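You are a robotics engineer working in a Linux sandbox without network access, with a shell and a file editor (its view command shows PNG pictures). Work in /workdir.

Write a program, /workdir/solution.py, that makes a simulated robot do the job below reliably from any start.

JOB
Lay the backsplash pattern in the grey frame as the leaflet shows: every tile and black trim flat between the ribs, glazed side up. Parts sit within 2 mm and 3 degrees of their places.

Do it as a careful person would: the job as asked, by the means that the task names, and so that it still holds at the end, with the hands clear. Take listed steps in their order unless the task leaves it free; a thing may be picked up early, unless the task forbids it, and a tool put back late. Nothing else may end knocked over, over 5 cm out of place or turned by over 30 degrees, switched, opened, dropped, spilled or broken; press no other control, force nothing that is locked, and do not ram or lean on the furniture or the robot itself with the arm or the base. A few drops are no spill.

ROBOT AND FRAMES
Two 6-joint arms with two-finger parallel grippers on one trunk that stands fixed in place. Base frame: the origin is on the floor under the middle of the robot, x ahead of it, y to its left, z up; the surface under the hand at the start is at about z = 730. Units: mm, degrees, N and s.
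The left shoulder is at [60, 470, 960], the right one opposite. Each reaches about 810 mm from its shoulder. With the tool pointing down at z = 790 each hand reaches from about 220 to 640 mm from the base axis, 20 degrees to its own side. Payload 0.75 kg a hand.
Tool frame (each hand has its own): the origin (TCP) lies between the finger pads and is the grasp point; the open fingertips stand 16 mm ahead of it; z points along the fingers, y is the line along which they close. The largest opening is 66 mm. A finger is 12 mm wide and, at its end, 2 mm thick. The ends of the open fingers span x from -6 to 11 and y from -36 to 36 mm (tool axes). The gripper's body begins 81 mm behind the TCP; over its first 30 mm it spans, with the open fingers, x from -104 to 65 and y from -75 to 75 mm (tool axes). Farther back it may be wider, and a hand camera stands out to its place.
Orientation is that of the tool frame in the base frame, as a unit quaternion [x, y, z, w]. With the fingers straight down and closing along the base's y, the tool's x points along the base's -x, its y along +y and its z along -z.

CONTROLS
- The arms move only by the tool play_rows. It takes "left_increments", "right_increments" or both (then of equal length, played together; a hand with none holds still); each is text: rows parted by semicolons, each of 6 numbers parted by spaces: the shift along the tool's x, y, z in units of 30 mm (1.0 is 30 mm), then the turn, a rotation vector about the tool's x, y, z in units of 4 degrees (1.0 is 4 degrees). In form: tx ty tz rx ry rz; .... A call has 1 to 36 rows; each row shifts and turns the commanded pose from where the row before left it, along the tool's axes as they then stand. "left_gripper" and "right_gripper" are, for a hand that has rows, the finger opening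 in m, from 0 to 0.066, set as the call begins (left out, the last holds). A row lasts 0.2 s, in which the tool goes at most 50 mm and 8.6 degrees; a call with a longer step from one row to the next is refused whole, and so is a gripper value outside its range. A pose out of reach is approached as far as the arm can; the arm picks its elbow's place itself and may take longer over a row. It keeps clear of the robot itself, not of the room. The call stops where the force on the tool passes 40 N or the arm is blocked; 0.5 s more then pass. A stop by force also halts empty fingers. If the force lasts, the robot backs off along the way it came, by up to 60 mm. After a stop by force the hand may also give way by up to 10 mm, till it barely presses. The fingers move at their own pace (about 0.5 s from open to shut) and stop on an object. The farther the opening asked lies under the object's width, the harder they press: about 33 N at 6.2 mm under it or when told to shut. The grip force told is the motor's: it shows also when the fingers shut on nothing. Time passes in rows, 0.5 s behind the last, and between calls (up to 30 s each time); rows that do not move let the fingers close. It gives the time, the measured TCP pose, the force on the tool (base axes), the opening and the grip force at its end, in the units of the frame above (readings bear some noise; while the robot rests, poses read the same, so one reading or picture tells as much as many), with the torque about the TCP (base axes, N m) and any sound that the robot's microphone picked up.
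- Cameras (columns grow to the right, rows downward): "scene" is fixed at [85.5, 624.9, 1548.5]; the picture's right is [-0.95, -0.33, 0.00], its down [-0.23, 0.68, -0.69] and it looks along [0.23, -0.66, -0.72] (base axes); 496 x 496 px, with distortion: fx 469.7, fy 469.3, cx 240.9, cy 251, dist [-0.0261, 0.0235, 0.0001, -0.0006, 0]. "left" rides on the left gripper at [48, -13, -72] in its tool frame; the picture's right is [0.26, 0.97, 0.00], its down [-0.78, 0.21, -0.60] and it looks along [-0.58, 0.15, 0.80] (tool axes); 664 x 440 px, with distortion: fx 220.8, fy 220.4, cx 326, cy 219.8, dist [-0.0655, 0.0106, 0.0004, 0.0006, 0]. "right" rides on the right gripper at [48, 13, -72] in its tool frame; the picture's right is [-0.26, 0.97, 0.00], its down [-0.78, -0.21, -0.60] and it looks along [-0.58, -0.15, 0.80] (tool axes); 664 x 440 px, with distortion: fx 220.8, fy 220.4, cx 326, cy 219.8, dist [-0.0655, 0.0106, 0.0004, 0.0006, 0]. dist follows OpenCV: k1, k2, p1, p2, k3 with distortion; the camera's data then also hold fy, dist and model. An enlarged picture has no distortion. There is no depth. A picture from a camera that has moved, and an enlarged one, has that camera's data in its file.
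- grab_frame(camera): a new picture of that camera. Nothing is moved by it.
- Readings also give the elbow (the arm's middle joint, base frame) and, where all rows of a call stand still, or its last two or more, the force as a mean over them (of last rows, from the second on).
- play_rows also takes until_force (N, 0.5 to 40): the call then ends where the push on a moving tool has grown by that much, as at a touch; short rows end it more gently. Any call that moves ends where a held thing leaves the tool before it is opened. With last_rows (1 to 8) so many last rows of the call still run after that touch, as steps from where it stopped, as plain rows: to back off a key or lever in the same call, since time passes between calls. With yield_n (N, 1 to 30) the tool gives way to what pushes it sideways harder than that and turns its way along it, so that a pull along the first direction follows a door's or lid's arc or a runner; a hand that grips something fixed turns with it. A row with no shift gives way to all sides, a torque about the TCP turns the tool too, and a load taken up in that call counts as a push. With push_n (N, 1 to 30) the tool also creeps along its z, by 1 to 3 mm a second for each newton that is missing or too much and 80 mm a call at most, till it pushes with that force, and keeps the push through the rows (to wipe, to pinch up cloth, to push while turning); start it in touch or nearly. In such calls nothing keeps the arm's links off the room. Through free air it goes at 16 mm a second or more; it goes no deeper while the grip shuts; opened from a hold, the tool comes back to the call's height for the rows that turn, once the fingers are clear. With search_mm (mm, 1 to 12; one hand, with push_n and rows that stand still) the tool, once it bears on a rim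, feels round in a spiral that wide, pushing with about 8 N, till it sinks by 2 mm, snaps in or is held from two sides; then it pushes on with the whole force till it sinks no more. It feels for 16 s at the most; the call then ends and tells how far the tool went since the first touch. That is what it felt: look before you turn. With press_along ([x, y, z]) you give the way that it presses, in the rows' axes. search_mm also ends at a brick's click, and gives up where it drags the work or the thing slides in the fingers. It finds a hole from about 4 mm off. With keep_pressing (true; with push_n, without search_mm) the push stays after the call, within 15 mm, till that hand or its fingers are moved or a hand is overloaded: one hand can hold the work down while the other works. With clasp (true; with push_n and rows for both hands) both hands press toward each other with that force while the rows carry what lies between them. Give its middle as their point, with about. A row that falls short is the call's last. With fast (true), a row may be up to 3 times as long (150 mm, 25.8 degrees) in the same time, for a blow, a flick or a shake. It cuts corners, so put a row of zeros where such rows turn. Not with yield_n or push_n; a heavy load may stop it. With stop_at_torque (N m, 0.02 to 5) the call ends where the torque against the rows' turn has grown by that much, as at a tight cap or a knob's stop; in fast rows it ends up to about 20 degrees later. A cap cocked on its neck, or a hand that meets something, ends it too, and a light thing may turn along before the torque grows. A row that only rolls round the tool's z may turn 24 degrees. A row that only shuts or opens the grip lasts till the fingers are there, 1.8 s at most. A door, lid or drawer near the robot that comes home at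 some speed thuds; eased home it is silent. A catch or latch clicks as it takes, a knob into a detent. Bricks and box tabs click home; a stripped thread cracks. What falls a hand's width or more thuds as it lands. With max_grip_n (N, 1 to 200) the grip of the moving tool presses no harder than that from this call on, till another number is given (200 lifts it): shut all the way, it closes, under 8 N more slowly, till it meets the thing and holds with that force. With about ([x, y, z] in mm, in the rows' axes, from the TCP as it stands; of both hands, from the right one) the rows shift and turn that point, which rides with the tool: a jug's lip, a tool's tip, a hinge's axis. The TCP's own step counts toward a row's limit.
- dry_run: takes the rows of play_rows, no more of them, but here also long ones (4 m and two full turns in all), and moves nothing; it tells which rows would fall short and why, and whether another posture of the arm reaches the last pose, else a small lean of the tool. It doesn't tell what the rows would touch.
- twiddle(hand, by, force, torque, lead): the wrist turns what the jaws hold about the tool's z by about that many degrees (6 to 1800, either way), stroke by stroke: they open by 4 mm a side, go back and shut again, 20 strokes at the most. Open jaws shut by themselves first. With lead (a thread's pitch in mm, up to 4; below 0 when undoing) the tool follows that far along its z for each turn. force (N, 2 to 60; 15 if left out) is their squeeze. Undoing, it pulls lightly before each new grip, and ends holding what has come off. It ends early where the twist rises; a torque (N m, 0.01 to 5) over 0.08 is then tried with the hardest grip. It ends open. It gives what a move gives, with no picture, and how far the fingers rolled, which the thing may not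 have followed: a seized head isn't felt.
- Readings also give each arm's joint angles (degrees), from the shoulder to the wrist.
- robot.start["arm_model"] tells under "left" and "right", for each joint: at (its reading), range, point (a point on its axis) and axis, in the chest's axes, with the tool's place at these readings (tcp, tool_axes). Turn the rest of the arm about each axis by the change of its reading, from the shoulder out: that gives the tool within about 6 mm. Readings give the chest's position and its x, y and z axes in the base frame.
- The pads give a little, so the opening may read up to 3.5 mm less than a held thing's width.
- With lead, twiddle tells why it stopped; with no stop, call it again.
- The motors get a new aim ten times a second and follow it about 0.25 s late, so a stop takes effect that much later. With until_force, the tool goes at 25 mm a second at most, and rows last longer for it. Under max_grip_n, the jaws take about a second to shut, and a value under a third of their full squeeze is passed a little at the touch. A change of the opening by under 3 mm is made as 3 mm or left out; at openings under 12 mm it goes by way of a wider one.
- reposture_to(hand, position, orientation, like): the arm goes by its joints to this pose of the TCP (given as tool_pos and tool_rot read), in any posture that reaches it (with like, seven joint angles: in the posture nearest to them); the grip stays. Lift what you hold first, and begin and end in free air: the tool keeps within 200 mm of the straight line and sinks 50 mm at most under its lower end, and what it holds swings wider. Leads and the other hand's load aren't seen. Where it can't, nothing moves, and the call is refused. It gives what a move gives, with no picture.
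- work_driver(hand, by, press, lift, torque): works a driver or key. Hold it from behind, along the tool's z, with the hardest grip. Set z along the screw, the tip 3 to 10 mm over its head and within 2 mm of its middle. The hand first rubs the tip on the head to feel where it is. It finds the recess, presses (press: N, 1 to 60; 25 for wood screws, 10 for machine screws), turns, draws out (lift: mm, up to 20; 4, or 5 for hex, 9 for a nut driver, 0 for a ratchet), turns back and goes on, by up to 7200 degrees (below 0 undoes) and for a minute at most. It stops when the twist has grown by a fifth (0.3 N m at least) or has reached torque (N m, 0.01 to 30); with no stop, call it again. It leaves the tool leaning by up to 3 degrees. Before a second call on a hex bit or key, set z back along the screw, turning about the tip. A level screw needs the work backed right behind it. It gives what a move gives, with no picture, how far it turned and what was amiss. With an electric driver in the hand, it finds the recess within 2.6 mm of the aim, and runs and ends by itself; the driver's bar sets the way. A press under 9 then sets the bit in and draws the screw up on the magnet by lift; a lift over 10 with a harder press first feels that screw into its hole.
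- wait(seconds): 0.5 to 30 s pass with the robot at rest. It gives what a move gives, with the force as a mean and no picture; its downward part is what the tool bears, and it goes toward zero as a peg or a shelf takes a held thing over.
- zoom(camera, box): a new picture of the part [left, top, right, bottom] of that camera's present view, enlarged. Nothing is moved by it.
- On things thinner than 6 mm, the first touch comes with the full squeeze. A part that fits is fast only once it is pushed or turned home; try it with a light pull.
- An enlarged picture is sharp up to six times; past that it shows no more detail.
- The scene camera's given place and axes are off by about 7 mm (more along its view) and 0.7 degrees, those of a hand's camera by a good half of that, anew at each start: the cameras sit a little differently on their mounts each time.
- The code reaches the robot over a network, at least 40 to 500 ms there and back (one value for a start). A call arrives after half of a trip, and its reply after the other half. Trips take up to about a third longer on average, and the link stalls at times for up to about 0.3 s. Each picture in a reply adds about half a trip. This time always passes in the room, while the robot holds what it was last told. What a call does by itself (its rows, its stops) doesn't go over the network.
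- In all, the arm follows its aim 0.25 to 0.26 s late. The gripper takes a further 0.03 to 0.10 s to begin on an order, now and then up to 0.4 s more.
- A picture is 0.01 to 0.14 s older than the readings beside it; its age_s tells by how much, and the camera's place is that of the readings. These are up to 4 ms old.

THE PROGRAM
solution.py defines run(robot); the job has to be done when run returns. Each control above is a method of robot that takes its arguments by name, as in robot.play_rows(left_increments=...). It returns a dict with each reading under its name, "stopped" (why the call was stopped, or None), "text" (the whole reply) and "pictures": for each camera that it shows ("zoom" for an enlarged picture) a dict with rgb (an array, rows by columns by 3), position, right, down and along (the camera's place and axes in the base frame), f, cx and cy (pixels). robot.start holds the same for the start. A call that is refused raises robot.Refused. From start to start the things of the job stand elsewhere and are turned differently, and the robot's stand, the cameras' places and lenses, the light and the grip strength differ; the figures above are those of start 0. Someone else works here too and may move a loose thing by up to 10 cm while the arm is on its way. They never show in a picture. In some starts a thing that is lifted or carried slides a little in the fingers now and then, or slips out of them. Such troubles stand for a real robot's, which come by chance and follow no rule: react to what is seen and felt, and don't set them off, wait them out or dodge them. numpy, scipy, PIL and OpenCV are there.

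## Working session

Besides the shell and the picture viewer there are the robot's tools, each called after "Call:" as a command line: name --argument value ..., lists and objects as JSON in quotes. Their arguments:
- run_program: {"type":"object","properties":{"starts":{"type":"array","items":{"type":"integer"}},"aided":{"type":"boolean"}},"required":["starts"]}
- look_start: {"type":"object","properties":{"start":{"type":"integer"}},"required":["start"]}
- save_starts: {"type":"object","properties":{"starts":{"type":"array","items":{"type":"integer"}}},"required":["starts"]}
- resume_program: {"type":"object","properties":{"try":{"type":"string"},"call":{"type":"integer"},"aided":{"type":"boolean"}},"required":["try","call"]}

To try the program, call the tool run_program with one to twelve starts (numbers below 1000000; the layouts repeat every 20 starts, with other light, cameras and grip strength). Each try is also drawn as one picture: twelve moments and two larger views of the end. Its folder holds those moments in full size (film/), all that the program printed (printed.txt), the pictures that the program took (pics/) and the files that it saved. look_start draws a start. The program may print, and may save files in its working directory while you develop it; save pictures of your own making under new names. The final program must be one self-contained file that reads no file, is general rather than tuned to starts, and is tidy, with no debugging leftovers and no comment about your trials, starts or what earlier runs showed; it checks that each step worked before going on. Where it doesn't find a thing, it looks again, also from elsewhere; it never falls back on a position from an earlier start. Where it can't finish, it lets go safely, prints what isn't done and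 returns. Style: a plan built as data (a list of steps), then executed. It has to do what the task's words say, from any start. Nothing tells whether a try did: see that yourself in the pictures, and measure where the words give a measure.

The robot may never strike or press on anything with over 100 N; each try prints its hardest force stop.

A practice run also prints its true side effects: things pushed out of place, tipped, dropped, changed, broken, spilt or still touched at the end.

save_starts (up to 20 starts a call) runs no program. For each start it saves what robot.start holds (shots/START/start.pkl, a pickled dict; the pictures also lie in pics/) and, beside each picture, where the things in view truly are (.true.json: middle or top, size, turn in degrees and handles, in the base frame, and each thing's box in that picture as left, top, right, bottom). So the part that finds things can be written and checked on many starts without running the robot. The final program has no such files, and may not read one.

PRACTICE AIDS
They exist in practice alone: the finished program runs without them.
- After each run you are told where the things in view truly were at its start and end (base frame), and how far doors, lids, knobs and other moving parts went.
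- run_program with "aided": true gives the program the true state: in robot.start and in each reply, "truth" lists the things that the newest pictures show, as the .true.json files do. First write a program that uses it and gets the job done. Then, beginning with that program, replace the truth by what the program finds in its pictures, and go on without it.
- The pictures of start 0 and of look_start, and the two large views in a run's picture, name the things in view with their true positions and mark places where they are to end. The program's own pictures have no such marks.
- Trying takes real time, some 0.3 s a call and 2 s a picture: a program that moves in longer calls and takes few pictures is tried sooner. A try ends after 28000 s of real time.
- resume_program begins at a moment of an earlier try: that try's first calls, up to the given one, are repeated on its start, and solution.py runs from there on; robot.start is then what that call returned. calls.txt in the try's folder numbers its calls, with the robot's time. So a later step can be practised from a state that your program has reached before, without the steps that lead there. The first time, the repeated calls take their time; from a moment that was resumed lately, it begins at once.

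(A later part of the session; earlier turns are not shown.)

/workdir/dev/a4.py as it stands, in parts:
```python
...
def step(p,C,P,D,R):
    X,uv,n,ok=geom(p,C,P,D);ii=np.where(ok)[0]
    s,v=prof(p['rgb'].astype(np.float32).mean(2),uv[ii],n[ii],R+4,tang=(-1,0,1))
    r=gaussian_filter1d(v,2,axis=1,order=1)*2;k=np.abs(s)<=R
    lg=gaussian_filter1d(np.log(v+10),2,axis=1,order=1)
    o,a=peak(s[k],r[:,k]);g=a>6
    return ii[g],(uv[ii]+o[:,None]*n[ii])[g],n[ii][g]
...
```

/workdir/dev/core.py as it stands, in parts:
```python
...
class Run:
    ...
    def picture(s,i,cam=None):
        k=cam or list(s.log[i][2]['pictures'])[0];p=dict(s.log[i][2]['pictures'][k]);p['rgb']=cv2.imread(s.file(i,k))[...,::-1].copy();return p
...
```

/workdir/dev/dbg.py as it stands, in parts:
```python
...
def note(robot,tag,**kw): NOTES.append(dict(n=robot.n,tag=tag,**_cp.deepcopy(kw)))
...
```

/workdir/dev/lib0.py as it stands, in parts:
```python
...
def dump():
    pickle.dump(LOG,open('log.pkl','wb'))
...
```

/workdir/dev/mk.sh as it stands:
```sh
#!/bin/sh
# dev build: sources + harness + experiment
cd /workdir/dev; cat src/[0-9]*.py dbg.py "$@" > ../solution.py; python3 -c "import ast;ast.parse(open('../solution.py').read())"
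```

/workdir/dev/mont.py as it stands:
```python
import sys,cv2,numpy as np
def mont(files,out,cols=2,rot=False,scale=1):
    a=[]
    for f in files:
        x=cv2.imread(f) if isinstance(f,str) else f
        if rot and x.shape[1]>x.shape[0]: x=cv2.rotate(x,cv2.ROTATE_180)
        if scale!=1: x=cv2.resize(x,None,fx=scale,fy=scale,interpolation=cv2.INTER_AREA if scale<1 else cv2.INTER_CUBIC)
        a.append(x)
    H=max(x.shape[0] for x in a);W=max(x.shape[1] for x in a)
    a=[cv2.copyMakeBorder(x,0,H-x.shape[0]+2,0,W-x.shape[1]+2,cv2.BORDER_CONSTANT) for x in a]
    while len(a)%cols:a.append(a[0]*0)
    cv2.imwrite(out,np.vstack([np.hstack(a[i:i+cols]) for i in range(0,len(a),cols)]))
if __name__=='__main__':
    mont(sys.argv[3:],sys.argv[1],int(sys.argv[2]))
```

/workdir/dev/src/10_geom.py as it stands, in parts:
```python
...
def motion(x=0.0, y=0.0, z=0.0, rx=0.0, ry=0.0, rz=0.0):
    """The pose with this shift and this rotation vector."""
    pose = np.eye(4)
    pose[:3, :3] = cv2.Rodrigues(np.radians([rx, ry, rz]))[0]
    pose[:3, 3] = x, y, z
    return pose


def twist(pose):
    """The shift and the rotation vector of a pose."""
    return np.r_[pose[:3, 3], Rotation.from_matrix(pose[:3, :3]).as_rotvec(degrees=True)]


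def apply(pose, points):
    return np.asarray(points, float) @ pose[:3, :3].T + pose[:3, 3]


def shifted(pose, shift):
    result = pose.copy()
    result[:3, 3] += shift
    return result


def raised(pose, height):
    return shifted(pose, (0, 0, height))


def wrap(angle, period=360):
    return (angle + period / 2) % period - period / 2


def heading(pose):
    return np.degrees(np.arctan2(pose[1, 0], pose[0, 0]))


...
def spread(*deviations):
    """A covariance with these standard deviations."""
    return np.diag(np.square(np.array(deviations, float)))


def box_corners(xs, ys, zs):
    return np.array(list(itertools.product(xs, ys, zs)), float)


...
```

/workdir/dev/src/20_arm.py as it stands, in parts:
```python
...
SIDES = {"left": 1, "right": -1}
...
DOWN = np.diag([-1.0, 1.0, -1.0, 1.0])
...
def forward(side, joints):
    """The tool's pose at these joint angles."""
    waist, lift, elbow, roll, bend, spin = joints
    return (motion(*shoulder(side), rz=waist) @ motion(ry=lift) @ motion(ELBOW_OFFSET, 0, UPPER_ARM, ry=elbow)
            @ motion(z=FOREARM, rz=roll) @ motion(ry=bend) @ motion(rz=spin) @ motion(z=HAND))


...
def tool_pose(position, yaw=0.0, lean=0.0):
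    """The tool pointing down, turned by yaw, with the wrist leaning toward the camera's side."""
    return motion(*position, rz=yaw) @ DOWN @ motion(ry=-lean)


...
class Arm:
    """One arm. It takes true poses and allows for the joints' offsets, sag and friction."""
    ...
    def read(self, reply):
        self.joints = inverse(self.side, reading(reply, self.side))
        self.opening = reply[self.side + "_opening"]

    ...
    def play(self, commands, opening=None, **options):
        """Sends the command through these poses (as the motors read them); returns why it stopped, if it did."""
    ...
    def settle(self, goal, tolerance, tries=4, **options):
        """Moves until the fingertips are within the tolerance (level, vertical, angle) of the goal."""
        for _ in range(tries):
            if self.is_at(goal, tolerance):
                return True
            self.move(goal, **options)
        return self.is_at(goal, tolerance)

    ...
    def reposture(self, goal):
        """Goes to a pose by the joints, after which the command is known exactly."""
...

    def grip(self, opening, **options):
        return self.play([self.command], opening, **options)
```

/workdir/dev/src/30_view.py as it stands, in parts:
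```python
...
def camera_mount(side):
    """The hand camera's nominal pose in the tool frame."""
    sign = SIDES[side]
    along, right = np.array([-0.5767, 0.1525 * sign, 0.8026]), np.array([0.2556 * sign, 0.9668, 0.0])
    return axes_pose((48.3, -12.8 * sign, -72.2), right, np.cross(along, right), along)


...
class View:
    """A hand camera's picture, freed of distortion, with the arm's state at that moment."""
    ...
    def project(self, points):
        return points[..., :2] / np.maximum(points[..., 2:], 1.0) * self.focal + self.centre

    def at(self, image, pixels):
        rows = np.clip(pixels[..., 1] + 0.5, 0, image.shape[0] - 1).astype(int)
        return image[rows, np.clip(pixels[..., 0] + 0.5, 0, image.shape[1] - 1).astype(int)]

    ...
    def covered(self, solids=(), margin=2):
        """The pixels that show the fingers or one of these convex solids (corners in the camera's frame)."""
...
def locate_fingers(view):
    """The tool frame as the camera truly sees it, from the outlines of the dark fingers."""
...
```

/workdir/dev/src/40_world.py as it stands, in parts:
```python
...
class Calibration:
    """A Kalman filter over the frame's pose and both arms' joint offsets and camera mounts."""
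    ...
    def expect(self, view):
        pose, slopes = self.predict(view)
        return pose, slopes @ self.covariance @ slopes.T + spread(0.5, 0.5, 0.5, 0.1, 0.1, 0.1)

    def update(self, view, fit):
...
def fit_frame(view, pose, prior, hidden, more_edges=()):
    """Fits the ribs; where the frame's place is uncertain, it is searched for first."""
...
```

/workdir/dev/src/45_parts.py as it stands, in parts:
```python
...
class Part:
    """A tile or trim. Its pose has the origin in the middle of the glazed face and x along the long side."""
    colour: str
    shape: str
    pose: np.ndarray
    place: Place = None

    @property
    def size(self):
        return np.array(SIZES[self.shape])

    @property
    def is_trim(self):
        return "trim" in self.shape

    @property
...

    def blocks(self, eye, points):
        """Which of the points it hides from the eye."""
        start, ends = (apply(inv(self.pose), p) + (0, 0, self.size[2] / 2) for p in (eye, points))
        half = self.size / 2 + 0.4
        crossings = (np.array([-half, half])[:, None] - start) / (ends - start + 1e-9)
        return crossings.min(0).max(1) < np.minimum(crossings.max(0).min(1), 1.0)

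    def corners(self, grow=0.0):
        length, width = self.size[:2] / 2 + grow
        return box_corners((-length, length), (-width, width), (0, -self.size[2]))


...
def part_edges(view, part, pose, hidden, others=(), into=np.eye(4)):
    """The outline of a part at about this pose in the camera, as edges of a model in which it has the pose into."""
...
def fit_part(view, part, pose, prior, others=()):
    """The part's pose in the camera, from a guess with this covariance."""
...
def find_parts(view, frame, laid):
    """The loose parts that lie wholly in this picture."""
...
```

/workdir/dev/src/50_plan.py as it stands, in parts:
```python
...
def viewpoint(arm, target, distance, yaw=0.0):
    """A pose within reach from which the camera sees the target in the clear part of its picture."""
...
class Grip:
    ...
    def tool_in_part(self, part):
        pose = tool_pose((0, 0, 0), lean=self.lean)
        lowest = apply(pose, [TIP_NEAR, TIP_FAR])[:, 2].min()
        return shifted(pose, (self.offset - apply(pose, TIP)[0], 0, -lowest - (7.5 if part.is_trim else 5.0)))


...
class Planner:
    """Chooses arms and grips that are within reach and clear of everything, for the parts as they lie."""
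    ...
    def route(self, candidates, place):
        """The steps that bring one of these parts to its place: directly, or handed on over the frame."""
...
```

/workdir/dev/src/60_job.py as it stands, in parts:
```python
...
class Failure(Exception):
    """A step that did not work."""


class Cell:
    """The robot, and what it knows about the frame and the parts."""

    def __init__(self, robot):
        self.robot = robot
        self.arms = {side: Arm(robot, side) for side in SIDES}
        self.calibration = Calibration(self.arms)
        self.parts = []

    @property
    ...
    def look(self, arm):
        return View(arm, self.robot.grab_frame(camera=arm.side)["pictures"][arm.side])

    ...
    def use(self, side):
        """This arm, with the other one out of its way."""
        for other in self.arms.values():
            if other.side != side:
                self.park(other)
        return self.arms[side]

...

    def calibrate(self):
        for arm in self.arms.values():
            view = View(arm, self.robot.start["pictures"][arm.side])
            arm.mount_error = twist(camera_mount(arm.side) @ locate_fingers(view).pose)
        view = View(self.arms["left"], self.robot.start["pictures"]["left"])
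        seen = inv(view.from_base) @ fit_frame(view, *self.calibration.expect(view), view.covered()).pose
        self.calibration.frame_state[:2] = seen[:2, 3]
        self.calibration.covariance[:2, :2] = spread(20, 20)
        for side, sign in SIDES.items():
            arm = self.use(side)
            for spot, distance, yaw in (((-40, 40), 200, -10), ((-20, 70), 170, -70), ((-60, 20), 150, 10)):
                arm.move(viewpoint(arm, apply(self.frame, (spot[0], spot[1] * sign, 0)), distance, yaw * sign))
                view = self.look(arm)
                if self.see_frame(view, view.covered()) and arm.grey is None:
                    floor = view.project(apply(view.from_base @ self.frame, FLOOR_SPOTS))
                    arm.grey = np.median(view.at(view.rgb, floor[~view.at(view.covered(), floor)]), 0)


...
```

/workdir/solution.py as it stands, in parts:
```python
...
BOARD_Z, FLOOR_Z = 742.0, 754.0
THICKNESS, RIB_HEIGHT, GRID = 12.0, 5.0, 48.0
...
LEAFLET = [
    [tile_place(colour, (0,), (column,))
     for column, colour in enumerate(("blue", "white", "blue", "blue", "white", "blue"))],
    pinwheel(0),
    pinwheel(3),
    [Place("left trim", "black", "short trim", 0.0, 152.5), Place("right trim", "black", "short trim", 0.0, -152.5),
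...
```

View /workdir/v/a.png

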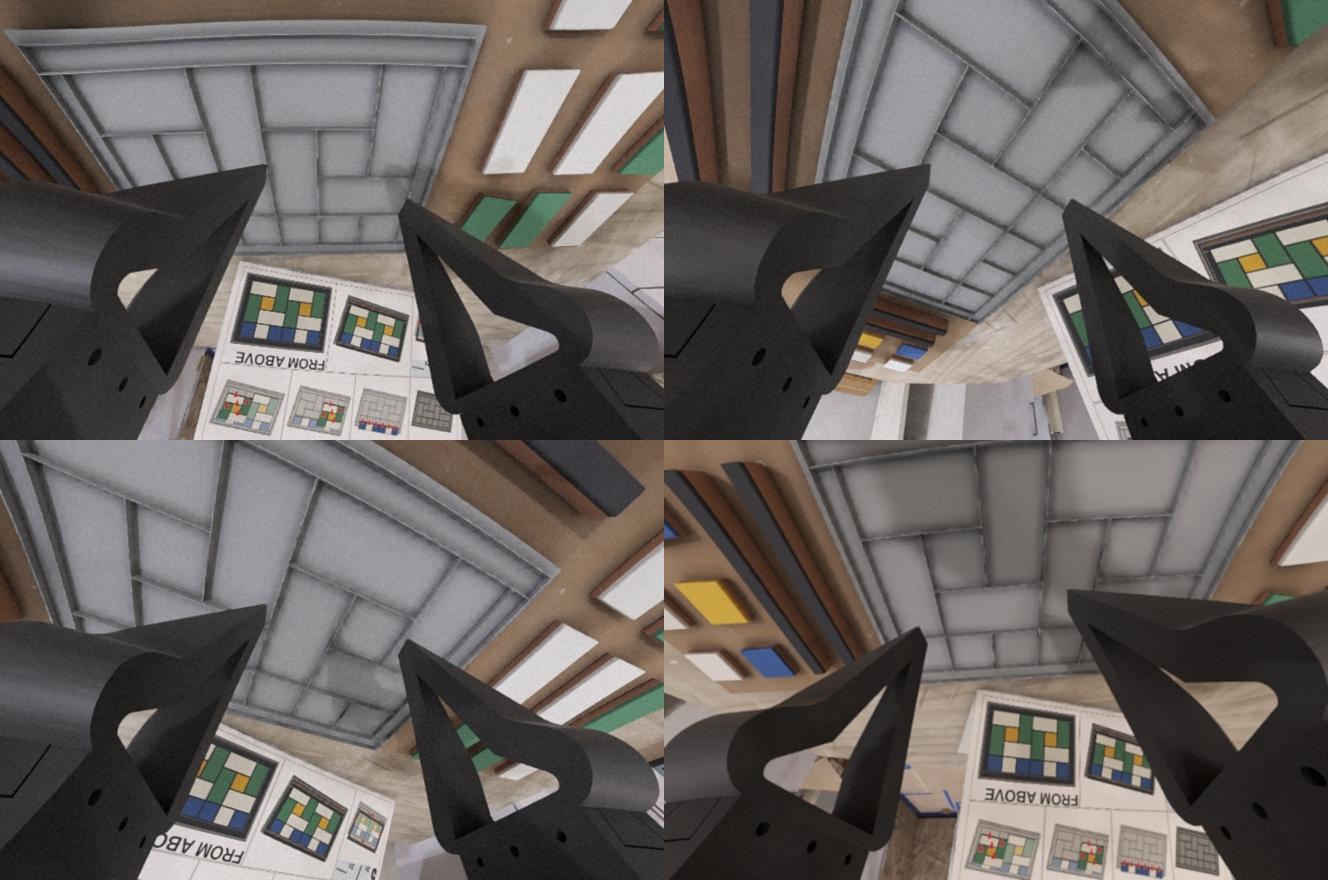

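```bash
cd /workdir/dev; cat > src/60_cell.py <<'E'


# ---------------------------------------------------------------- looking

TRAVEL_Z = 832.0
FLOOR_SPOTS = box_corners(np.arange(-1.5, 2) * GRID, np.arange(-2.5, 3) * GRID, (0,))
# Where the cameras look for loose parts, from the frame's middle.
SURVEY = {"right": ((-170, -40), (-120, -330), (30, -300)), "left": ((-170, 40), (-120, 320), (30, 320))}


class Failure(Exception):
    """A step that did not work."""


class Cell:
    """The robot, and what it knows about the frame and the parts."""

    def __init__(self, robot):
        self.robot = robot
        self.arms = {side: Arm(robot, side) for side in SIDES}
        self.calibration = Calibration(self.arms)
        self.parts = []

    @property
    def frame(self):
        return self.calibration.frame

    @property
    def laid(self):
        return [part for part in self.parts if part.place]

    def look(self, arm, tag=""):
        view = View(arm, self.robot.grab_frame(camera=arm.side)["pictures"][arm.side])
        snap(self, arm, tag)  # DEV
        return view

    def travel(self, arm, goal, **options):
        """Goes up, across and down, so that nothing on the board is touched."""
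        ends = [raised(pose, max(0.0, TRAVEL_Z - pose[2, 3])) for pose in (arm.pose, goal)]
        stopped = arm.move(*ends, goal, step=40, **options)
        if stopped:
            raise Failure(f"the {arm.side} arm stopped on its way: {stopped}")

    def park(self, arm):
        rest = tool_pose((340, 440 * SIDES[arm.side], 930))
        if norm((arm.pose - rest)[:3, 3]) > 30:
            self.travel(arm, rest)

    def use(self, side):
        """This arm, with the other one out of its way."""
        for other in self.arms.values():
            if other.side != side:
                self.park(other)
        return self.arms[side]

    def see_frame(self, view):
        """Corrects the calibration by the ribs and the laid tiles in this picture."""
        pose, prior = self.calibration.expect(view)
        hidden = view.covered([apply(view.from_base @ part.pose, part.corners(1.0)) for part in self.parts])
        loose = view.covered([apply(view.from_base @ part.pose, part.corners(2.0)) for part in self.parts if not part.place])
        tiles = [part_edges(view, part, pose @ part.seat, loose, self.laid, part.seat)
                 for part in self.laid if not part.is_trim]
        fit = fit_frame(view, pose, prior, hidden, tiles)
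        good = fit.support > 0.6 and fit.agreeing > 80
        say("frame", view.arm.side, fit.agreeing, fit.visible, "moved", twist(inv(pose) @ fit.pose))  # DEV
        if good:
            self.calibration.update(view, fit)
            for part in self.laid:
                part.pose = self.frame @ part.seat
        return good

    def see_part(self, view, part, prior):
        """Corrects a part's pose by this picture; false if it is not there."""
        fit = fit_part(view, part, view.from_base @ part.pose, prior, self.parts)
        say("part", fit.agreeing, fit.visible, "moved", twist(inv(view.from_base @ part.pose) @ fit.pose))  # DEV
        if fit.support > 0.55 and fit.agreeing > 20:
            part.pose = inv(view.from_base) @ fit.pose
            return True
        return False

    def calibrate(self):
        for arm in self.arms.values():
            view = View(arm, self.robot.start["pictures"][arm.side])
            arm.mount_error = twist(camera_mount(arm.side) @ locate_fingers(view).pose)
        view = View(self.arms["left"], self.robot.start["pictures"]["left"])
        seen = inv(view.from_base) @ fit_frame(view, *self.calibration.expect(view), view.covered()).pose
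        self.calibration.frame_state[:2] = seen[:2, 3]
        self.calibration.covariance[:2, :2] = spread(20, 20)
        for arm in self.arms.values():
            arm.reposture(tool_pose((340, 440 * SIDES[arm.side], 930)))
            say("lead", arm.lead)  # DEV
        for side, sign in SIDES.items():
            arm = self.use(side)
            for spot, distance, yaw in (((-40, 40), 200, -10), ((-20, 70), 170, -70), ((-60, 20), 150, 10)):
                self.travel(arm, viewpoint(arm, apply(self.frame, (spot[0], spot[1] * sign, 0)), distance, yaw * sign))
                view = self.look(arm, "calibrate")
                if self.see_frame(view) and arm.grey is None:
                    floor = view.project(apply(view.from_base @ self.frame, FLOOR_SPOTS))
                    arm.grey = np.median(view.at(view.rgb, floor[~view.at(view.covered(), floor)]), 0)

    def look_over(self, side, spot):
        """Adds the loose parts round this spot to those known."""
        arm = self.use(side)
        pose = viewpoint(arm, spot, 330)
        if pose is not None:
            self.travel(arm, pose)
            view = self.look(arm, "survey")
            for part in find_parts(view, self.frame, self.laid):
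                say("   found", part.colour, part.shape, twist(part.pose))  # DEV
                self.parts = [other for other in self.parts if other.place or not other.overlaps(part)] + [part]

    def survey(self):
        for side, spots in SURVEY.items():
            for spot in spots:
                self.look_over(side, apply(self.frame, (*spot, 0)))
E
cat > src/70_hand.py <<'E'


# ---------------------------------------------------------------- handling

class Hand:
    """An arm at work on one part."""

    def __init__(self, cell, step):
        self.cell, self.step, self.part = cell, step, step.part
        self.arm = cell.use(step.arm.side)
        self.in_tool = None

    def tool_for(self, pose):
        return pose @ inv(self.in_tool)

    def move(self, *waypoints, **options):
        stopped = self.arm.move(*waypoints, **options)
        if self.in_tool is not None:
            self.part.pose = self.arm.pose @ self.in_tool
        if stopped:
            raise Failure(f"the {self.arm.side} arm stopped: {stopped}")

    def pick(self):
        cell, arm, part = self.cell, self.arm, self.part
        part.pose = part.pose @ motion(rz=self.step.turn)
        prior = spread(5, 5, 0.7, 0.3, 0.2, 3) if part.is_trim else spread(5, 5, 3, 0.7, 0.7, 3)

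        def grasp():
            return part.pose @ self.step.grip.tool_in_part(part)

        cell.travel(arm, raised(grasp(), PICK_HOVER), opening=part.size[1] + 14)
        for height in (12, 0):
            if not cell.see_part(cell.look(arm, "pick"), part, prior):
                cell.parts.remove(part)
                raise Failure("the part is no longer where it was seen")
            if height:
                self.move(raised(grasp(), height))
        self.move(grasp(), step=6)
        arm.settle(grasp(), (2.5, 1.0, 2.0))
        say("grasp miss", twist(inv(grasp()) @ arm.pose))  # DEV
        arm.grip(0)
        if abs(arm.opening - (part.size[1] - 1)) > 2.5:
            raise Failure(f"the fingers closed to {arm.opening:.0f} mm")
        held = inv(arm.pose) @ part.pose
        self.in_tool = motion(held[0, 3], 0, held[2, 3], ry=np.degrees(np.arctan2(-held[0, 2], -held[2, 2]))) @ DOWN
        self.move(raised(arm.pose, 25))
        self.see_held(cell.look(arm, "lifted"))

    def see_held(self, view):
        """Corrects how the part sits between the fingers."""
        prior = spread(4, 0.7, 1.0, 0.7, 0.7, 0.7) if self.part.is_trim else spread(3, 0.7, 2, 1, 3, 1)
        fit = fit_part(view, self.part, view.from_tool @ self.in_tool, prior)
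        say("held", fit.agreeing, fit.visible, "moved", twist(inv(view.from_tool @ self.in_tool) @ fit.pose))  # DEV
        if abs(self.arm.opening - (self.part.size[1] - 1)) > 2.5:
            raise Failure("the part has left the fingers")
        if fit.support > 0.5:
            self.in_tool = inv(view.from_tool) @ fit.pose
        self.part.pose = self.arm.pose @ self.in_tool

    def look(self, tag=""):
        view = self.cell.look(self.arm, tag)
        self.see_held(view)
        self.cell.see_frame(view)
        self.part.pose = self.arm.pose @ self.in_tool

    def release(self):
        self.arm.grip(self.part.size[1] + 8)
        self.in_tool = None
        self.move(raised(self.arm.pose, 35), step=12, free=False)

    def hand_on(self):
        cell, rest = self.cell, self.step.target
        cell.travel(self.arm, raised(self.tool_for(rest), LAY_HOVER))
        self.look("rest")
        self.move(raised(self.tool_for(rest), 5))
        self.move(raised(self.tool_for(rest), -2), free=False, step=4)
        self.release()
        self.part.pose = rest

    def lay(self):
        cell, arm, part, entry = self.cell, self.arm, self.part, self.step.target

        def landing():
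            return self.tool_for(cell.frame @ entry.landing(part))

        def gap():
            """The low corner's distance from its seat: along, across and above."""
            corner = entry.corner(part)
            return (apply(inv(cell.frame @ entry.cell) @ part.pose, corner) - corner) * (*-entry.toward, 1)

        cell.travel(arm, raised(landing(), LAY_HOVER))
        self.look("hover")
        say("gap hover", gap(), "aim", entry.slack)  # DEV
        arm.settle(raised(landing(), 8), (1.2, 1.5, 0.8))
        part.pose = arm.pose @ self.in_tool
        say("gap above", gap(), twist(inv(cell.frame @ entry.landing(part)) @ part.pose)[3:])  # DEV
        self.move(raised(landing(), -5), step=4, free=False)
        self.look("landed")
        say("gap landed", gap(), twist(inv(cell.frame @ entry.landing(part)) @ part.pose)[3:], arm.lead)  # DEV
        pull = (cell.frame @ entry.cell)[:3, :2] @ (entry.toward * (entry.slack + 8))
        self.move(shifted(raised(landing(), -5), pull), step=4, free=False)
        self.look("pulled")
        say("gap pulled", gap(), twist(inv(cell.frame @ entry.landing(part)) @ part.pose)[3:], arm.lead)  # DEV
        arm.relax()
        part.pose = arm.pose @ self.in_tool
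        say("gap relaxed", gap())  # DEV
        self.release()
        part.pose = cell.frame @ entry.cell
        view = cell.look(arm, "laid")
        cell.see_frame(view)
        cell.see_part(view, part, spread(2, 2, 2, 3, 3, 2))
        error = twist(inv(cell.frame @ entry.cell) @ part.pose)
        say("RESULT", self.step.place.name, error, truth(cell, part, entry.cell))  # DEV
        part.place, part.seat = self.step.place, entry.cell @ motion(*error[:2].clip(-1.25, 1.25))
        part.pose = cell.frame @ part.seat
E
rm src/60_job.py
python3 - <<'E'
import re
p='/workdir/dev/src/45_parts.py';s=open(p).read()
s=s.replace('''    place: Place = None
''','''    place: Place = None
    seat: np.ndarray = None
''')
s=s.replace('''    def blocks(self''','''    def overlaps(self, other):
        return norm((self.pose - other.pose)[:2, 3]) < (25 if self.is_trim or other.is_trim else 35)

    def blocks(self''')
open(p,'w').write(s)
p='/workdir/dev/src/20_arm.py';s=open(p).read()
s=s.replace('''    def grip(self''','''    def relax(self):
        """Takes the push off whatever the hand touches."""
        lead = np.clip(self.lead, *(self.leads.mean(0) + np.outer((-0.25, 0.25), np.ptp(self.leads, axis=0))))
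        return self.play([forward(self.side, self.joints + lead)])

    def grip(self''')
open(p,'w').write(s)
E
cat >> dbg.py <<'E'
def say(*a): print('  ',*a)
def snap(cell,arm,tag):
    note(cell.robot,tag,side=arm.side,off=arm.offsets,me=arm.mount_error,grey=arm.grey,frame=cell.frame,cov=cell.calibration.covariance,
         parts=[(p.colour,p.shape,p.pose,p.place and p.place.name,p.seat) for p in cell.parts])
def truth(cell,part,cellpose):
    for l in cell.robot.log[::-1]:
        t=l[2].get('truth')
        if t: return t
def checkpoint(cell,name):
    _pk.dump(dict(n=cell.robot.n,arms={h:{k:v for k,v in a.__dict__.items() if k!='robot'} for h,a in cell.arms.items()},fs=cell.calibration.frame_state,cov=cell.calibration.covariance,
      parts=[(p.colour,p.shape,p.pose,p.place and p.place.name,p.seat) for p in cell.parts]),open(f'cp_{name}.pkl','wb'));print('checkpoint',name,'call',cell.robot.n)
def restore(robot,path):
    d=_pk.load(open(path,'rb'));c=Cell(robot);pl={p.name:p for p in itertools.chain(*LEAFLET)}
    for h,a in d['arms'].items(): c.arms[h].__dict__.update(a)
    c.calibration.frame_state=d['fs'];c.calibration.covariance=d['cov'];c.parts=[Part(a,b,p,pl.get(n),s) for a,b,p,n,s in d['parts']];return c
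E
python3 -c "
from core import *
r=Run(8)
for l in r.log[:12]:
    print(l[0],l[2].get('truth'))
" | cut -c1-900 | head -20; cat ../runs/008*/calls.txt | head -8 | cut -c1-200
```

```text
start [{'name': 'setting frame', 'centre': [455.0, 40.0, 750.0], 'size': [338.0, 242.0, 17.0], 'yaw': -90.0, 'tilt': 0, 'foot_top_z': [742.0, 759.0]}, {'name': 'long tile', 'centre': [405.0, 279.0, 748.0], 'size': [93.0, 45.0, 12.0], 'yaw': 3.0, 'tilt': 0, 'foot_top_z': [742.0, 754.0]}, {'name': 'long tile', 'centre': [405.0, 445.0, 748.0], 'size': [93.0, 45.0, 12.0], 'yaw': -2.0, 'tilt': 0, 'foot_top_z': [742.0, 754.0]}, {'name': 'long tile', 'centre': [523.0, 362.0, 748.0], 'size': [93.0, 45.0, 12.0], 'yaw': 0.0, 'tilt': 0, 'foot_top_z': [742.0, 754.0]}, {'name': 'long tile', 'centre': [287.0, 279.0, 748.0], 'size': [93.0, 45.0, 12.0], 'yaw': 2.0, 'tilt': 0, 'foot_top_z': [742.0, 754.0]}, {'name': 'square tile', 'centre': [445.0, -285.0, 748.0], 'size': [45.0, 45.0, 12.0], 'yaw': -93.0, 'tilt': 0, 'foot_top_z': [742.0, 754.0]}, {'name': 'long tile', 'centre': [405.0, 362.0, 748.0], 'si
play_rows [{'name': 'setting frame', 'centre': [455.0, 40.0, 750.0], 'size': [338.0, 242.0, 17.0], 'yaw': -90.0, 'tilt': 0, 'foot_top_z': [742.0, 759.0]}, {'name': 'long tile', 'centre': [405.0, 279.0, 748.0], 'size': [93.0, 45.0, 12.0], 'yaw': 3.0, 'tilt': 0, 'foot_top_z': [742.0, 754.0]}, {'name': 'long tile', 'centre': [405.0, 445.0, 748.0], 'size': [93.0, 45.0, 12.0], 'yaw': -2.0, 'tilt': 0, 'foot_top_z': [742.0, 754.0]}, {'name': 'long tile', 'centre': [523.0, 362.0, 748.0], 'size': [93.0, 45.0, 12.0], 'yaw': 0.0, 'tilt': 0, 'foot_top_z': [742.0, 754.0]}, {'name': 'long tile', 'centre': [287.0, 279.0, 748.0], 'size': [93.0, 45.0, 12.0], 'yaw': 2.0, 'tilt': 0, 'foot_top_z': [742.0, 754.0]}, {'name':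 'square tile', 'centre': [445.0, -285.0, 748.0], 'size': [45.0, 45.0, 12.0], 'yaw': -93.0, 'tilt': 0, 'foot_top_z': [742.0, 754.0]}, {'name': 'long tile', 'centre': [405.0, 362.0, 748.0],
play_rows [{'name': 'setting frame', 'centre': [455.0, 40.0, 750.0], 'size': [338.0, 242.0, 17.0], 'yaw': -90.0, 'tilt': 0, 'foot_top_z': [742.0, 759.0]}, {'name': 'long tile', 'centre': [405.0, 279.0, 748.0], 'size': [93.0, 45.0, 12.0], 'yaw': 3.0, 'tilt': 0, 'foot_top_z': [742.0, 754.0]}, {'name': 'long tile', 'centre': [405.0, 445.0, 748.0], 'size': [93.0, 45.0, 12.0], 'yaw': -2.0, 'tilt': 0, 'foot_top_z': [742.0, 754.0]}, {'name': 'long tile', 'centre': [523.0, 362.0, 748.0], 'size': [93.0, 45.0, 12.0], 'yaw': 0.0, 'tilt': 0, 'foot_top_z': [742.0, 754.0]}, {'name': 'long tile', 'centre': [287.0, 279.0, 748.0], 'size': [93.0, 45.0, 12.0], 'yaw': 2.0, 'tilt': 0, 'foot_top_z': [742.0, 754.0]}, {'name': 'square tile', 'centre': [445.0, -285.0, 748.0], 'size': [45.0, 45.0, 12.0], 'yaw': -93.0, 'tilt': 0, 'foot_top_z': [742.0, 754.0]}, {'name': 'long tile', 'centre': [405.0, 362.0, 748.0],
grab_frame [{'name': 'setting frame', 'centre': [455.0, 40.0, 750.0], 'size': [338.0, 242.0, 17.0], 'yaw': -90.0, 'tilt': 0, 'foot_top_z': [742.0, 759.0]}, {'name': 'long tile', 'centre': [405.0, 279.0, 748.0], 'size': [93.0, 45.0, 12.0], 'yaw': 3.0, 'tilt': 0, 'foot_top_z': [742.0, 754.0]}, {'name': 'long tile', 'centre': [405.0, 445.0, 748.0], 'size': [93.0, 45.0, 12.0], 'yaw': -2.0, 'tilt': 0, 'foot_top_z': [742.0, 754.0]}, {'name': 'long tile', 'centre': [523.0, 362.0, 748.0], 'size': [93.0, 45.0, 12.0], 'yaw': 0.0, 'tilt': 0, 'foot_top_z': [742.0, 754.0]}, {'name': 'long tile', 'centre': [287.0, 279.0, 748.0], 'size': [93.0, 45.0, 12.0], 'yaw': 2.0, 'tilt': 0, 'foot_top_z': [742.0, 754.0]}, {'name':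 'square tile', 'centre': [445.0, -285.0, 748.0], 'size': [45.0, 45.0, 12.0], 'yaw': -93.0, 'tilt': 0, 'foot_top_z': [742.0, 754.0]}, {'name': 'long tile', 'centre': [405.0, 362.0, 748.0]
play_rows [{'name': 'setting frame', 'centre': [455.0, 40.0, 750.0], 'size': [338.0, 242.0, 17.0], 'yaw': -90.0, 'tilt': 0, 'foot_top_z': [742.0, 759.0]}, {'name': 'long tile', 'centre': [405.0, 279.0, 748.0], 'size': [93.0, 45.0, 12.0], 'yaw': 3.0, 'tilt': 0, 'foot_top_z': [742.0, 754.0]}, {'name': 'long tile', 'centre': [405.0, 445.0, 748.0], 'size': [93.0, 45.0, 12.0], 'yaw': -2.0, 'tilt': 0, 'foot_top_z': [742.0, 754.0]}, {'name': 'long tile', 'centre': [523.0, 362.0, 748.0], 'size': [93.0, 45.0, 12.0], 'yaw': 0.0, 'tilt': 0, 'foot_top_z': [742.0, 754.0]}, {'name': 'long tile', 'centre': [287.0, 279.0, 748.0], 'size': [93.0, 45.0, 12.0], 'yaw': 2.0, 'tilt': 0, 'foot_top_z': [742.0, 754.0]}, {'name': 'square tile', 'centre': [445.0, -285.0, 748.0], 'size': [45.0, 45.0, 12.0], 'yaw': -93.0, 'tilt': 0, 'foot_top_z': [742.0, 754.0]}, {'name': 'long tile', 'centre': [405.0, 362.0, 748.0],
grab_frame [{'name': 'setting frame', 'centre': [455.0, 40.0, 750.0], 'size': [338.0, 242.0, 17.0], 'yaw': -90.0, 'tilt': 0, 'foot_top_z': [742.0, 759.0]}, {'name': 'long tile', 'centre': [405.0, 279.0, 748.0], 'size': [93.0, 45.0, 12.0], 'yaw': 3.0, 'tilt': 0, 'foot_top_z': [742.0, 754.0]}, {'name': 'long tile', 'centre': [405.0, 445.0, 748.0], 'size': [93.0, 45.0, 12.0], 'yaw': -2.0, 'tilt': 0, 'foot_top_z': [742.0, 754.0]}, {'name': 'long tile', 'centre': [523.0, 362.0, 748.0], 'size': [93.0, 45.0, 12.0], 'yaw': 0.0, 'tilt': 0, 'foot_top_z': [742.0, 754.0]}, {'name': 'long tile', 'centre': [287.0, 279.0, 748.0], 'size': [93.0, 45.0, 12.0], 'yaw': 2.0, 'tilt': 0, 'foot_top_z': [742.0, 754.0]}, {'name':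 'square tile', 'centre': [445.0, -285.0, 748.0], 'size': [45.0, 45.0, 12.0], 'yaw': -93.0, 'tilt': 0, 'foot_top_z': [742.0, 754.0]}, {'name': 'long tile', 'centre': [405.0, 362.0, 748.0]
play_rows [{'name': 'setting frame', 'centre': [455.0, 40.0, 750.0], 'size': [338.0, 242.0, 17.0], 'yaw': -90.0, 'tilt': 0, 'foot_top_z': [742.0, 759.0]}, {'name': 'long tile', 'centre': [405.0, 279.0, 748.0], 'size': [93.0, 45.0, 12.0], 'yaw': 3.0, 'tilt': 0, 'foot_top_z': [742.0, 754.0]}, {'name': 'long tile', 'centre': [405.0, 445.0, 748.0], 'size': [93.0, 45.0, 12.0], 'yaw': -2.0, 'tilt': 0, 'foot_top_z': [742.0, 754.0]}, {'name': 'long tile', 'centre': [523.0, 362.0, 748.0], 'size': [93.0, 45.0, 12.0], 'yaw': 0.0, 'tilt': 0, 'foot_top_z': [742.0, 754.0]}, {'name': 'long tile', 'centre': [287.0, 279.0, 748.0], 'size': [93.0, 45.0, 12.0], 'yaw': 2.0, 'tilt': 0, 'foot_top_z': [742.0, 754.0]}, {'name': 'square tile', 'centre': [445.0, -285.0, 748.0], 'size': [45.0, 45.0, 12.0], 'yaw': -93.0, 'tilt': 0, 'foot_top_z': [742.0, 754.0]}, {'name': 'long tile', 'centre': [405.0, 362.0, 748.0],
grab_frame [{'name': 'setting frame', 'centre': [455.0, 40.0, 750.0], 'size': [338.0, 242.0, 17.0], 'yaw': -90.0, 'tilt': 0, 'foot_top_z': [742.0, 759.0]}, {'name': 'long tile', 'centre': [405.0, 279.0, 748.0], 'size': [93.0, 45.0, 12.0], 'yaw': 3.0, 'tilt': 0, 'foot_top_z': [742.0, 754.0]}, {'name': 'long tile', 'centre': [405.0, 445.0, 748.0], 'size': [93.0, 45.0, 12.0], 'yaw': -2.0, 'tilt': 0, 'foot_top_z': [742.0, 754.0]}, {'name': 'long tile', 'centre': [523.0, 362.0, 748.0], 'size': [93.0, 45.0, 12.0], 'yaw': 0.0, 'tilt': 0, 'foot_top_z': [742.0, 754.0]}, {'name': 'long tile', 'centre': [287.0, 279.0, 748.0], 'size': [93.0, 45.0, 12.0], 'yaw': 2.0, 'tilt': 0, 'foot_top_z': [742.0, 754.0]}, {'name':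 'square tile', 'centre': [445.0, -285.0, 748.0], 'size': [45.0, 45.0, 12.0], 'yaw': -93.0, 'tilt': 0, 'foot_top_z': [742.0, 754.0]}, {'name': 'long tile', 'centre': [405.0, 362.0, 748.0]
play_rows [{'name': 'setting frame', 'centre': [455.0, 40.0, 750.0], 'size': [338.0, 242.0, 17.0], 'yaw': -90.0, 'tilt': 0, 'foot_top_z': [742.0, 759.0]}, {'name': 'long tile', 'centre': [405.0, 279.0, 748.0], 'size': [93.0, 45.0, 12.0], 'yaw': 3.0, 'tilt': 0, 'foot_top_z': [742.0, 754.0]}, {'name': 'long tile', 'centre': [405.0, 445.0, 748.0], 'size': [93.0, 45.0, 12.0], 'yaw': -2.0, 'tilt': 0, 'foot_top_z': [742.0, 754.0]}, {'name': 'long tile', 'centre': [523.0, 362.0, 748.0], 'size': [93.0, 45.0, 12.0], 'yaw': 0.0, 'tilt': 0, 'foot_top_z': [742.0, 754.0]}, {'name': 'long tile', 'centre': [287.0, 279.0, 748.0], 'size': [93.0, 45.0, 12.0], 'yaw': 2.0, 'tilt': 0, 'foot_top_z': [742.0, 754.0]}, {'name': 'square tile', 'centre': [445.0, -285.0, 748.0], 'size': [45.0, 45.0, 12.0], 'yaw': -93.0, 'tilt': 0, 'foot_top_z': [742.0, 754.0]}, {'name': 'long tile', 'centre': [405.0, 362.0, 748.0],
play_rows [{'name': 'setting frame', 'centre': [455.0, 40.0, 750.0], 'size': [338.0, 242.0, 17.0], 'yaw': -90.0, 'tilt': 0, 'foot_top_z': [742.0, 759.0]}, {'name': 'long tile', 'centre': [405.0, 279.0, 748.0], 'size': [93.0, 45.0, 12.0], 'yaw': 3.0, 'tilt': 0, 'foot_top_z': [742.0, 754.0]}, {'name': 'long tile', 'centre': [405.0, 445.0, 748.0], 'size': [93.0, 45.0, 12.0], 'yaw': -2.0, 'tilt': 0, 'foot_top_z': [742.0, 754.0]}, {'name': 'long tile', 'centre': [523.0, 362.0, 748.0], 'size': [93.0, 45.0, 12.0], 'yaw': 0.0, 'tilt': 0, 'foot_top_z': [742.0, 754.0]}, {'name': 'long tile', 'centre': [287.0, 279.0, 748.0], 'size': [93.0, 45.0, 12.0], 'yaw': 2.0, 'tilt': 0, 'foot_top_z': [742.0, 754.0]}, {'name':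 'square tile', 'centre': [445.0, -285.0, 748.0], 'size': [45.0, 45.0, 12.0], 'yaw': -93.0, 'tilt': 0, 'foot_top_z': [742.0, 754.0]}, {'name': 'long tile', 'centre': [405.0, 362.0, 748.0],
grab_frame [{'name': 'setting frame', 'centre': [455.0, 40.0, 750.0], 'size': [338.0, 242.0, 17.0], 'yaw': -90.0, 'tilt': 0, 'foot_top_z': [742.0, 759.0]}, {'name': 'long tile', 'centre': [405.0, 279.0, 748.0], 'size': [93.0, 45.0, 12.0], 'yaw': 3.0, 'tilt': 0, 'foot_top_z': [742.0, 754.0]}, {'name': 'long tile', 'centre': [405.0, 445.0, 748.0], 'size': [93.0, 45.0, 12.0], 'yaw': -2.0, 'tilt': 0, 'foot_top_z': [742.0, 754.0]}, {'name': 'long tile', 'centre': [523.0, 362.0, 748.0], 'size': [93.0, 45.0, 12.0], 'yaw': 0.0, 'tilt': 0, 'foot_top_z': [742.0, 754.0]}, {'name': 'long tile', 'centre': [287.0, 279.0, 748.0], 'size': [93.0, 45.0, 12.0], 'yaw': 2.0, 'tilt': 0, 'foot_top_z': [742.0, 754.0]}, {'name': 'square tile', 'centre': [445.0, -285.0, 748.0], 'size': [45.0, 45.0, 12.0], 'yaw': -93.0, 'tilt': 0, 'foot_top_z': [742.0, 754.0]}, {'name': 'long tile', 'centre': [405.0, 362.0, 748.0]
play_rows [{'name': 'setting frame', 'centre': [455.0, 40.0, 750.0], 'size': [338.0, 242.0, 17.0], 'yaw': -90.0, 'tilt': 0, 'foot_top_z': [742.0, 759.0]}, {'name': 'long tile', 'centre': [405.0, 279.0, 748.0], 'size': [93.0, 45.0, 12.0], 'yaw': 3.0, 'tilt': 0, 'foot_top_z': [742.0, 754.0]}, {'name': 'long tile', 'centre': [405.0, 445.0, 748.0], 'size': [93.0, 45.0, 12.0], 'yaw': -2.0, 'tilt': 0, 'foot_top_z': [742.0, 754.0]}, {'name': 'long tile', 'centre': [523.0, 362.0, 748.0], 'size': [93.0, 45.0, 12.0], 'yaw': 0.0, 'tilt': 0, 'foot_top_z': [742.0, 754.0]}, {'name': 'long tile', 'centre': [287.0, 279.0, 748.0], 'size': [93.0, 45.0, 12.0], 'yaw': 2.0, 'tilt': 0, 'foot_top_z': [742.0, 754.0]}, {'name':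 'square tile', 'centre': [445.0, -285.0, 748.0], 'size': [45.0, 45.0, 12.0], 'yaw': -93.0, 'tilt': 0, 'foot_top_z': [742.0, 754.0]}, {'name': 'long tile', 'centre': [405.0, 362.0, 748.0],
1 4.6 s play_rows
2 6.6 s play_rows
3 6.7 s grab_frame
4 11.4 s play_rows
5 11.5 s grab_frame
6 14.9 s play_rows
7 15.0 s grab_frame
8 17.8 s play_rows
```

```bash
cd /workdir/dev; python3 - <<'E'
s=open('dbg.py').read()
a=s.index('def truth');b=s.index('def checkpoint')
s=s[:a]+'''def truth(cell,part,cellpose):
    t=next((l[2]['truth'] for l in cell.robot.log[::-1] if l[2].get('truth')),None)
    if not t or part.is_trim: return ''
    f=[x for l in cell.robot.log for x in l[2].get('truth') or [] if 'frame' in x['name']][-1]
    F=motion(*f['centre'][:2],754,rz=wrap(f['yaw']+90,180));C=F@cellpose
    c=[x for x in t if 'tile' in x['name']]
    if not c: return 'no truth'
    x=min(c,key=lambda x:norm(np.subtract(x['centre'][:2],C[:2,3])))
    return f"TRUE {apply(inv(C),x['centre'])+(0,0,6)} yaw {wrap(x['yaw']-heading(C),90):.0f} tilt {x['tilt']} frame {f['centre'][:2]} {f['yaw']}"
'''+s[b:]
open('dbg.py','w').write(s)
E
cat > e6.py <<'E'

def do_places(c,places):
    for place in places:
        for k in range(4):
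            cand=[p for p in c.parts if not p.place and (p.colour,p.shape)==(place.colour,place.shape)]
            on=[p for p in cand if p.pose[2,3]>FLOOR_Z+p.size[2]]
            step=Planner(c.arms,c.frame,c.parts).route(on or cand,place)[0]
            print(place.name,step.action,step.arm.side,step.grip,'call',c.robot.n, step.action=='lay' and (step.target.toward,step.target.roll,heading(step.target.cell)))
            h=Hand(c,step);h.pick()
            if step.action=='lay': h.lay();break
            h.hand_on()
        checkpoint(c,str(len(c.laid)))
def main(robot):
    c=Cell(robot);c.calibrate();c.survey();print(len(c.parts),'parts');checkpoint(c,'0')
    do_places(c,LEAFLET[0]+LEAFLET[1][:2])
E
./mk.sh e6.py
```

```text
(no output)
```

Call:
run_program --starts '[16]' --aided true

```text
start 16: the program ran to its end; ended at 391 s after 252 calls; force stops 0; side effects: none; picture: runs/009_start16/film.png
truly, at the start (base frame, mm): setting frame middle [455.0, 40.0, 750.0], turned -90.0 degrees; long tile middle [405.0, 279.0, 748.0], turned 3.0 degrees; long tile middle [405.0, 445.0, 748.0], turned -2.0 degrees; long tile middle [523.0, 362.0, 748.0], turned 0.0 degrees; long tile middle [287.0, 279.0, 748.0], turned 2.0 degrees; square tile middle [445.0, -285.0, 748.0], turned -93.0 degrees; long tile middle [405.0, 362.0, 748.0], turned 3.0 degrees; long tile middle [530.0, 289.0, 748.0], turned 171.0 degrees; long tile middle [287.0, 362.0, 748.0], turned 0.0 degrees; long tile middle [523.0, 445.0, 748.0], turned 2.0 degrees; square tile middle [365.0, -365.0, 748.0], turned -93.0 degrees; square tile middle [285.0, -285.0, 748.0], turned -87.0 degrees; square tile middle [445.0, -365.0, 748.0], turned -92.0 degrees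; square tile middle [525.0, -285.0, 748.0], turned -90.0 degrees; square tile middle [285.0, -365.0, 748.0], turned -88.0 degrees; square tile middle [525.0, -365.0, 748.0], turned -93.0 degrees
truly, at the end (base frame, mm): setting frame middle [451.0, 42.0, 750.0], turned -89.0 degrees; long tile middle [405.0, 279.0, 748.0], turned 3.0 degrees; long tile middle [405.0, 445.0, 748.0], turned -2.0 degrees; long tile middle [453.0, 58.0, 765.0], turned 0.0 degrees; long tile middle [474.0, 127.0, 771.0], turned -90.0 degrees; square tile middle [445.0, -285.0, 748.0], turned -93.0 degrees; long tile middle [405.0, 362.0, 748.0], turned 3.0 degrees; long tile middle [530.0, 289.0, 748.0], turned 171.0 degrees; long tile middle [287.0, 362.0, 748.0], turned 0.0 degrees; long tile middle [523.0, 445.0, 748.0], turned 2.0 degrees; square tile middle [365.0, -365.0, 748.0], turned -93.0 degrees; square tile middle [523.0, -91.0, 763.0], turned -92.0 degrees; square tile middle [525.0, -41.0, 770.0], turned -104.0 degrees; square tile middle [523.0, 66.0, 760.0], turned 1.0 degrees; square tile middle [521.0, 162.0, 760.0], turned 90.0 degrees; square tile middle [515.0, 114.0, 763.0], turned 2.0 degrees
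9 -0.09  0.07 -0.07]
   grasp miss [-0.53  0.34  0.5   0.01 -0.21 -0.04]
   held 110 110 moved [-0.47  0.04  0.12 -0.18  0.11  0.14]
   held 109 110 moved [ 0.01 -0.01 -0.1   0.2  -0.29 -0.03]
   frame left 156 410 moved [-0.3   1.72 -0.06  0.08  0.15  0.16]
   gap hover [ 6.53  5.13 13.19] aim [3.5 3. ]
   gap above [3.15 3.01 8.63] [-0.33 -0.01 -0.35]
   held 107 111 moved [-0.26  0.03  0.34  0.22 -2.88  0.16]
   frame left 173 406 moved [-2.08  1.71  0.    0.01  0.46  0.05]
   gap landed [1.8  4.8  4.56] [-0.5  -3.18  0.44] [ 0.14  0.03 -0.87  0.24 -0.32  0.21]
   held 106 109 moved [-0.36 -0.06  0.2   0.15 -4.38  0.05]
   frame left 237 402 moved [-4.3   1.78  0.55 -0.16  0.14  0.77]
   gap pulled [1.62 5.1  4.77] [-0.11 -4.31 -1.05] [ 1.9  -0.02 -0.9   0.01 -0.1   0.93]
   gap relaxed [1.63 5.08 4.5 ]
   frame left 286 493 moved [-4.56  2.05  0.68 -0.01  0.02  0.69]
   part 132 132 moved [-1.67 -4.34  5.67 -0.18  0.47 -0.31]
   RESULT green long tile at row 2, column 3 [-1.67 -4.34  5.67 -0.18  0.47 -0.31] TRUE [ 3.3  -7.05  5.  ] yaw -1 tilt 0 frame [450.0, 42.0] -89.0
checkpoint 7 call 232
white long tile at row 2, column 1 lay left Grip(lean=0, offset=0) call 232 (array([ 1, -1]), 13, np.float64(-90.00000000000001))
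   part 132 132 moved [ 0.82  2.01 -1.22  0.1   0.35 -0.2 ]
   part 130 132 moved [ 0.11 -0.69  0.2   0.04  0.04 -0.11]
   grasp miss [-0.72  0.45  0.45  0.27 -0.01 -0.33]
   held 95 112 moved [-0.44 -0.   -0.04 -0.02 -0.31 -0.37]
   held 100 112 moved [ 0.    0.04 -0.09  0.07  0.   -0.01]
   frame left 181 557 moved [-1.34  2.63 -0.7   0.02  0.76  0.88]
   gap hover [ 6.17  0.29 14.17] aim [3.5 3. ]
   gap above [4.34 2.22 6.59] [-0.2   0.17 -0.09]
   held 110 111 moved [-0.33 -0.09  0.69  1.09 -1.73  0.41]
   frame left 181 536 moved [-3.61  2.17  0.14  0.07 -0.22  0.74]
   gap landed [-0.06  4.69  7.36] [ 1.76 -2.3   0.52] [ 0.2   1.   -0.45  0.14 -0.39 -0.07]
   held 110 111 moved [-0.08 -0.02  0.07  0.46 -1.52  0.16]
   frame left 163 513 moved [-3.91  2.12  0.39  0.15 -0.18  0.75]
   gap pulled [-7.06  0.77  6.38] [ 1.68 -1.86  1.13] [-0.49  0.83 -0.61 -0.47  0.28  0.5 ]
   gap relaxed [-8.11  0.16  6.24]
   frame left 173 706 moved [-4.38  2.7  -0.8  -0.51 -0.97  0.74]
   part 76 114 moved [ 7.58 -6.01 10.36  7.85 -0.83  0.54]
   RESULT white long tile at row 2, column 1 [ 7.58 -6.01 10.36  7.85 -0.83  0.54] TRUE [11.41  0.48 11.  ] yaw -1 tilt 23 frame [451.0, 42.0] -89.0
checkpoint 8 call 252
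calls 252 real s 598 robot s 391.1
```

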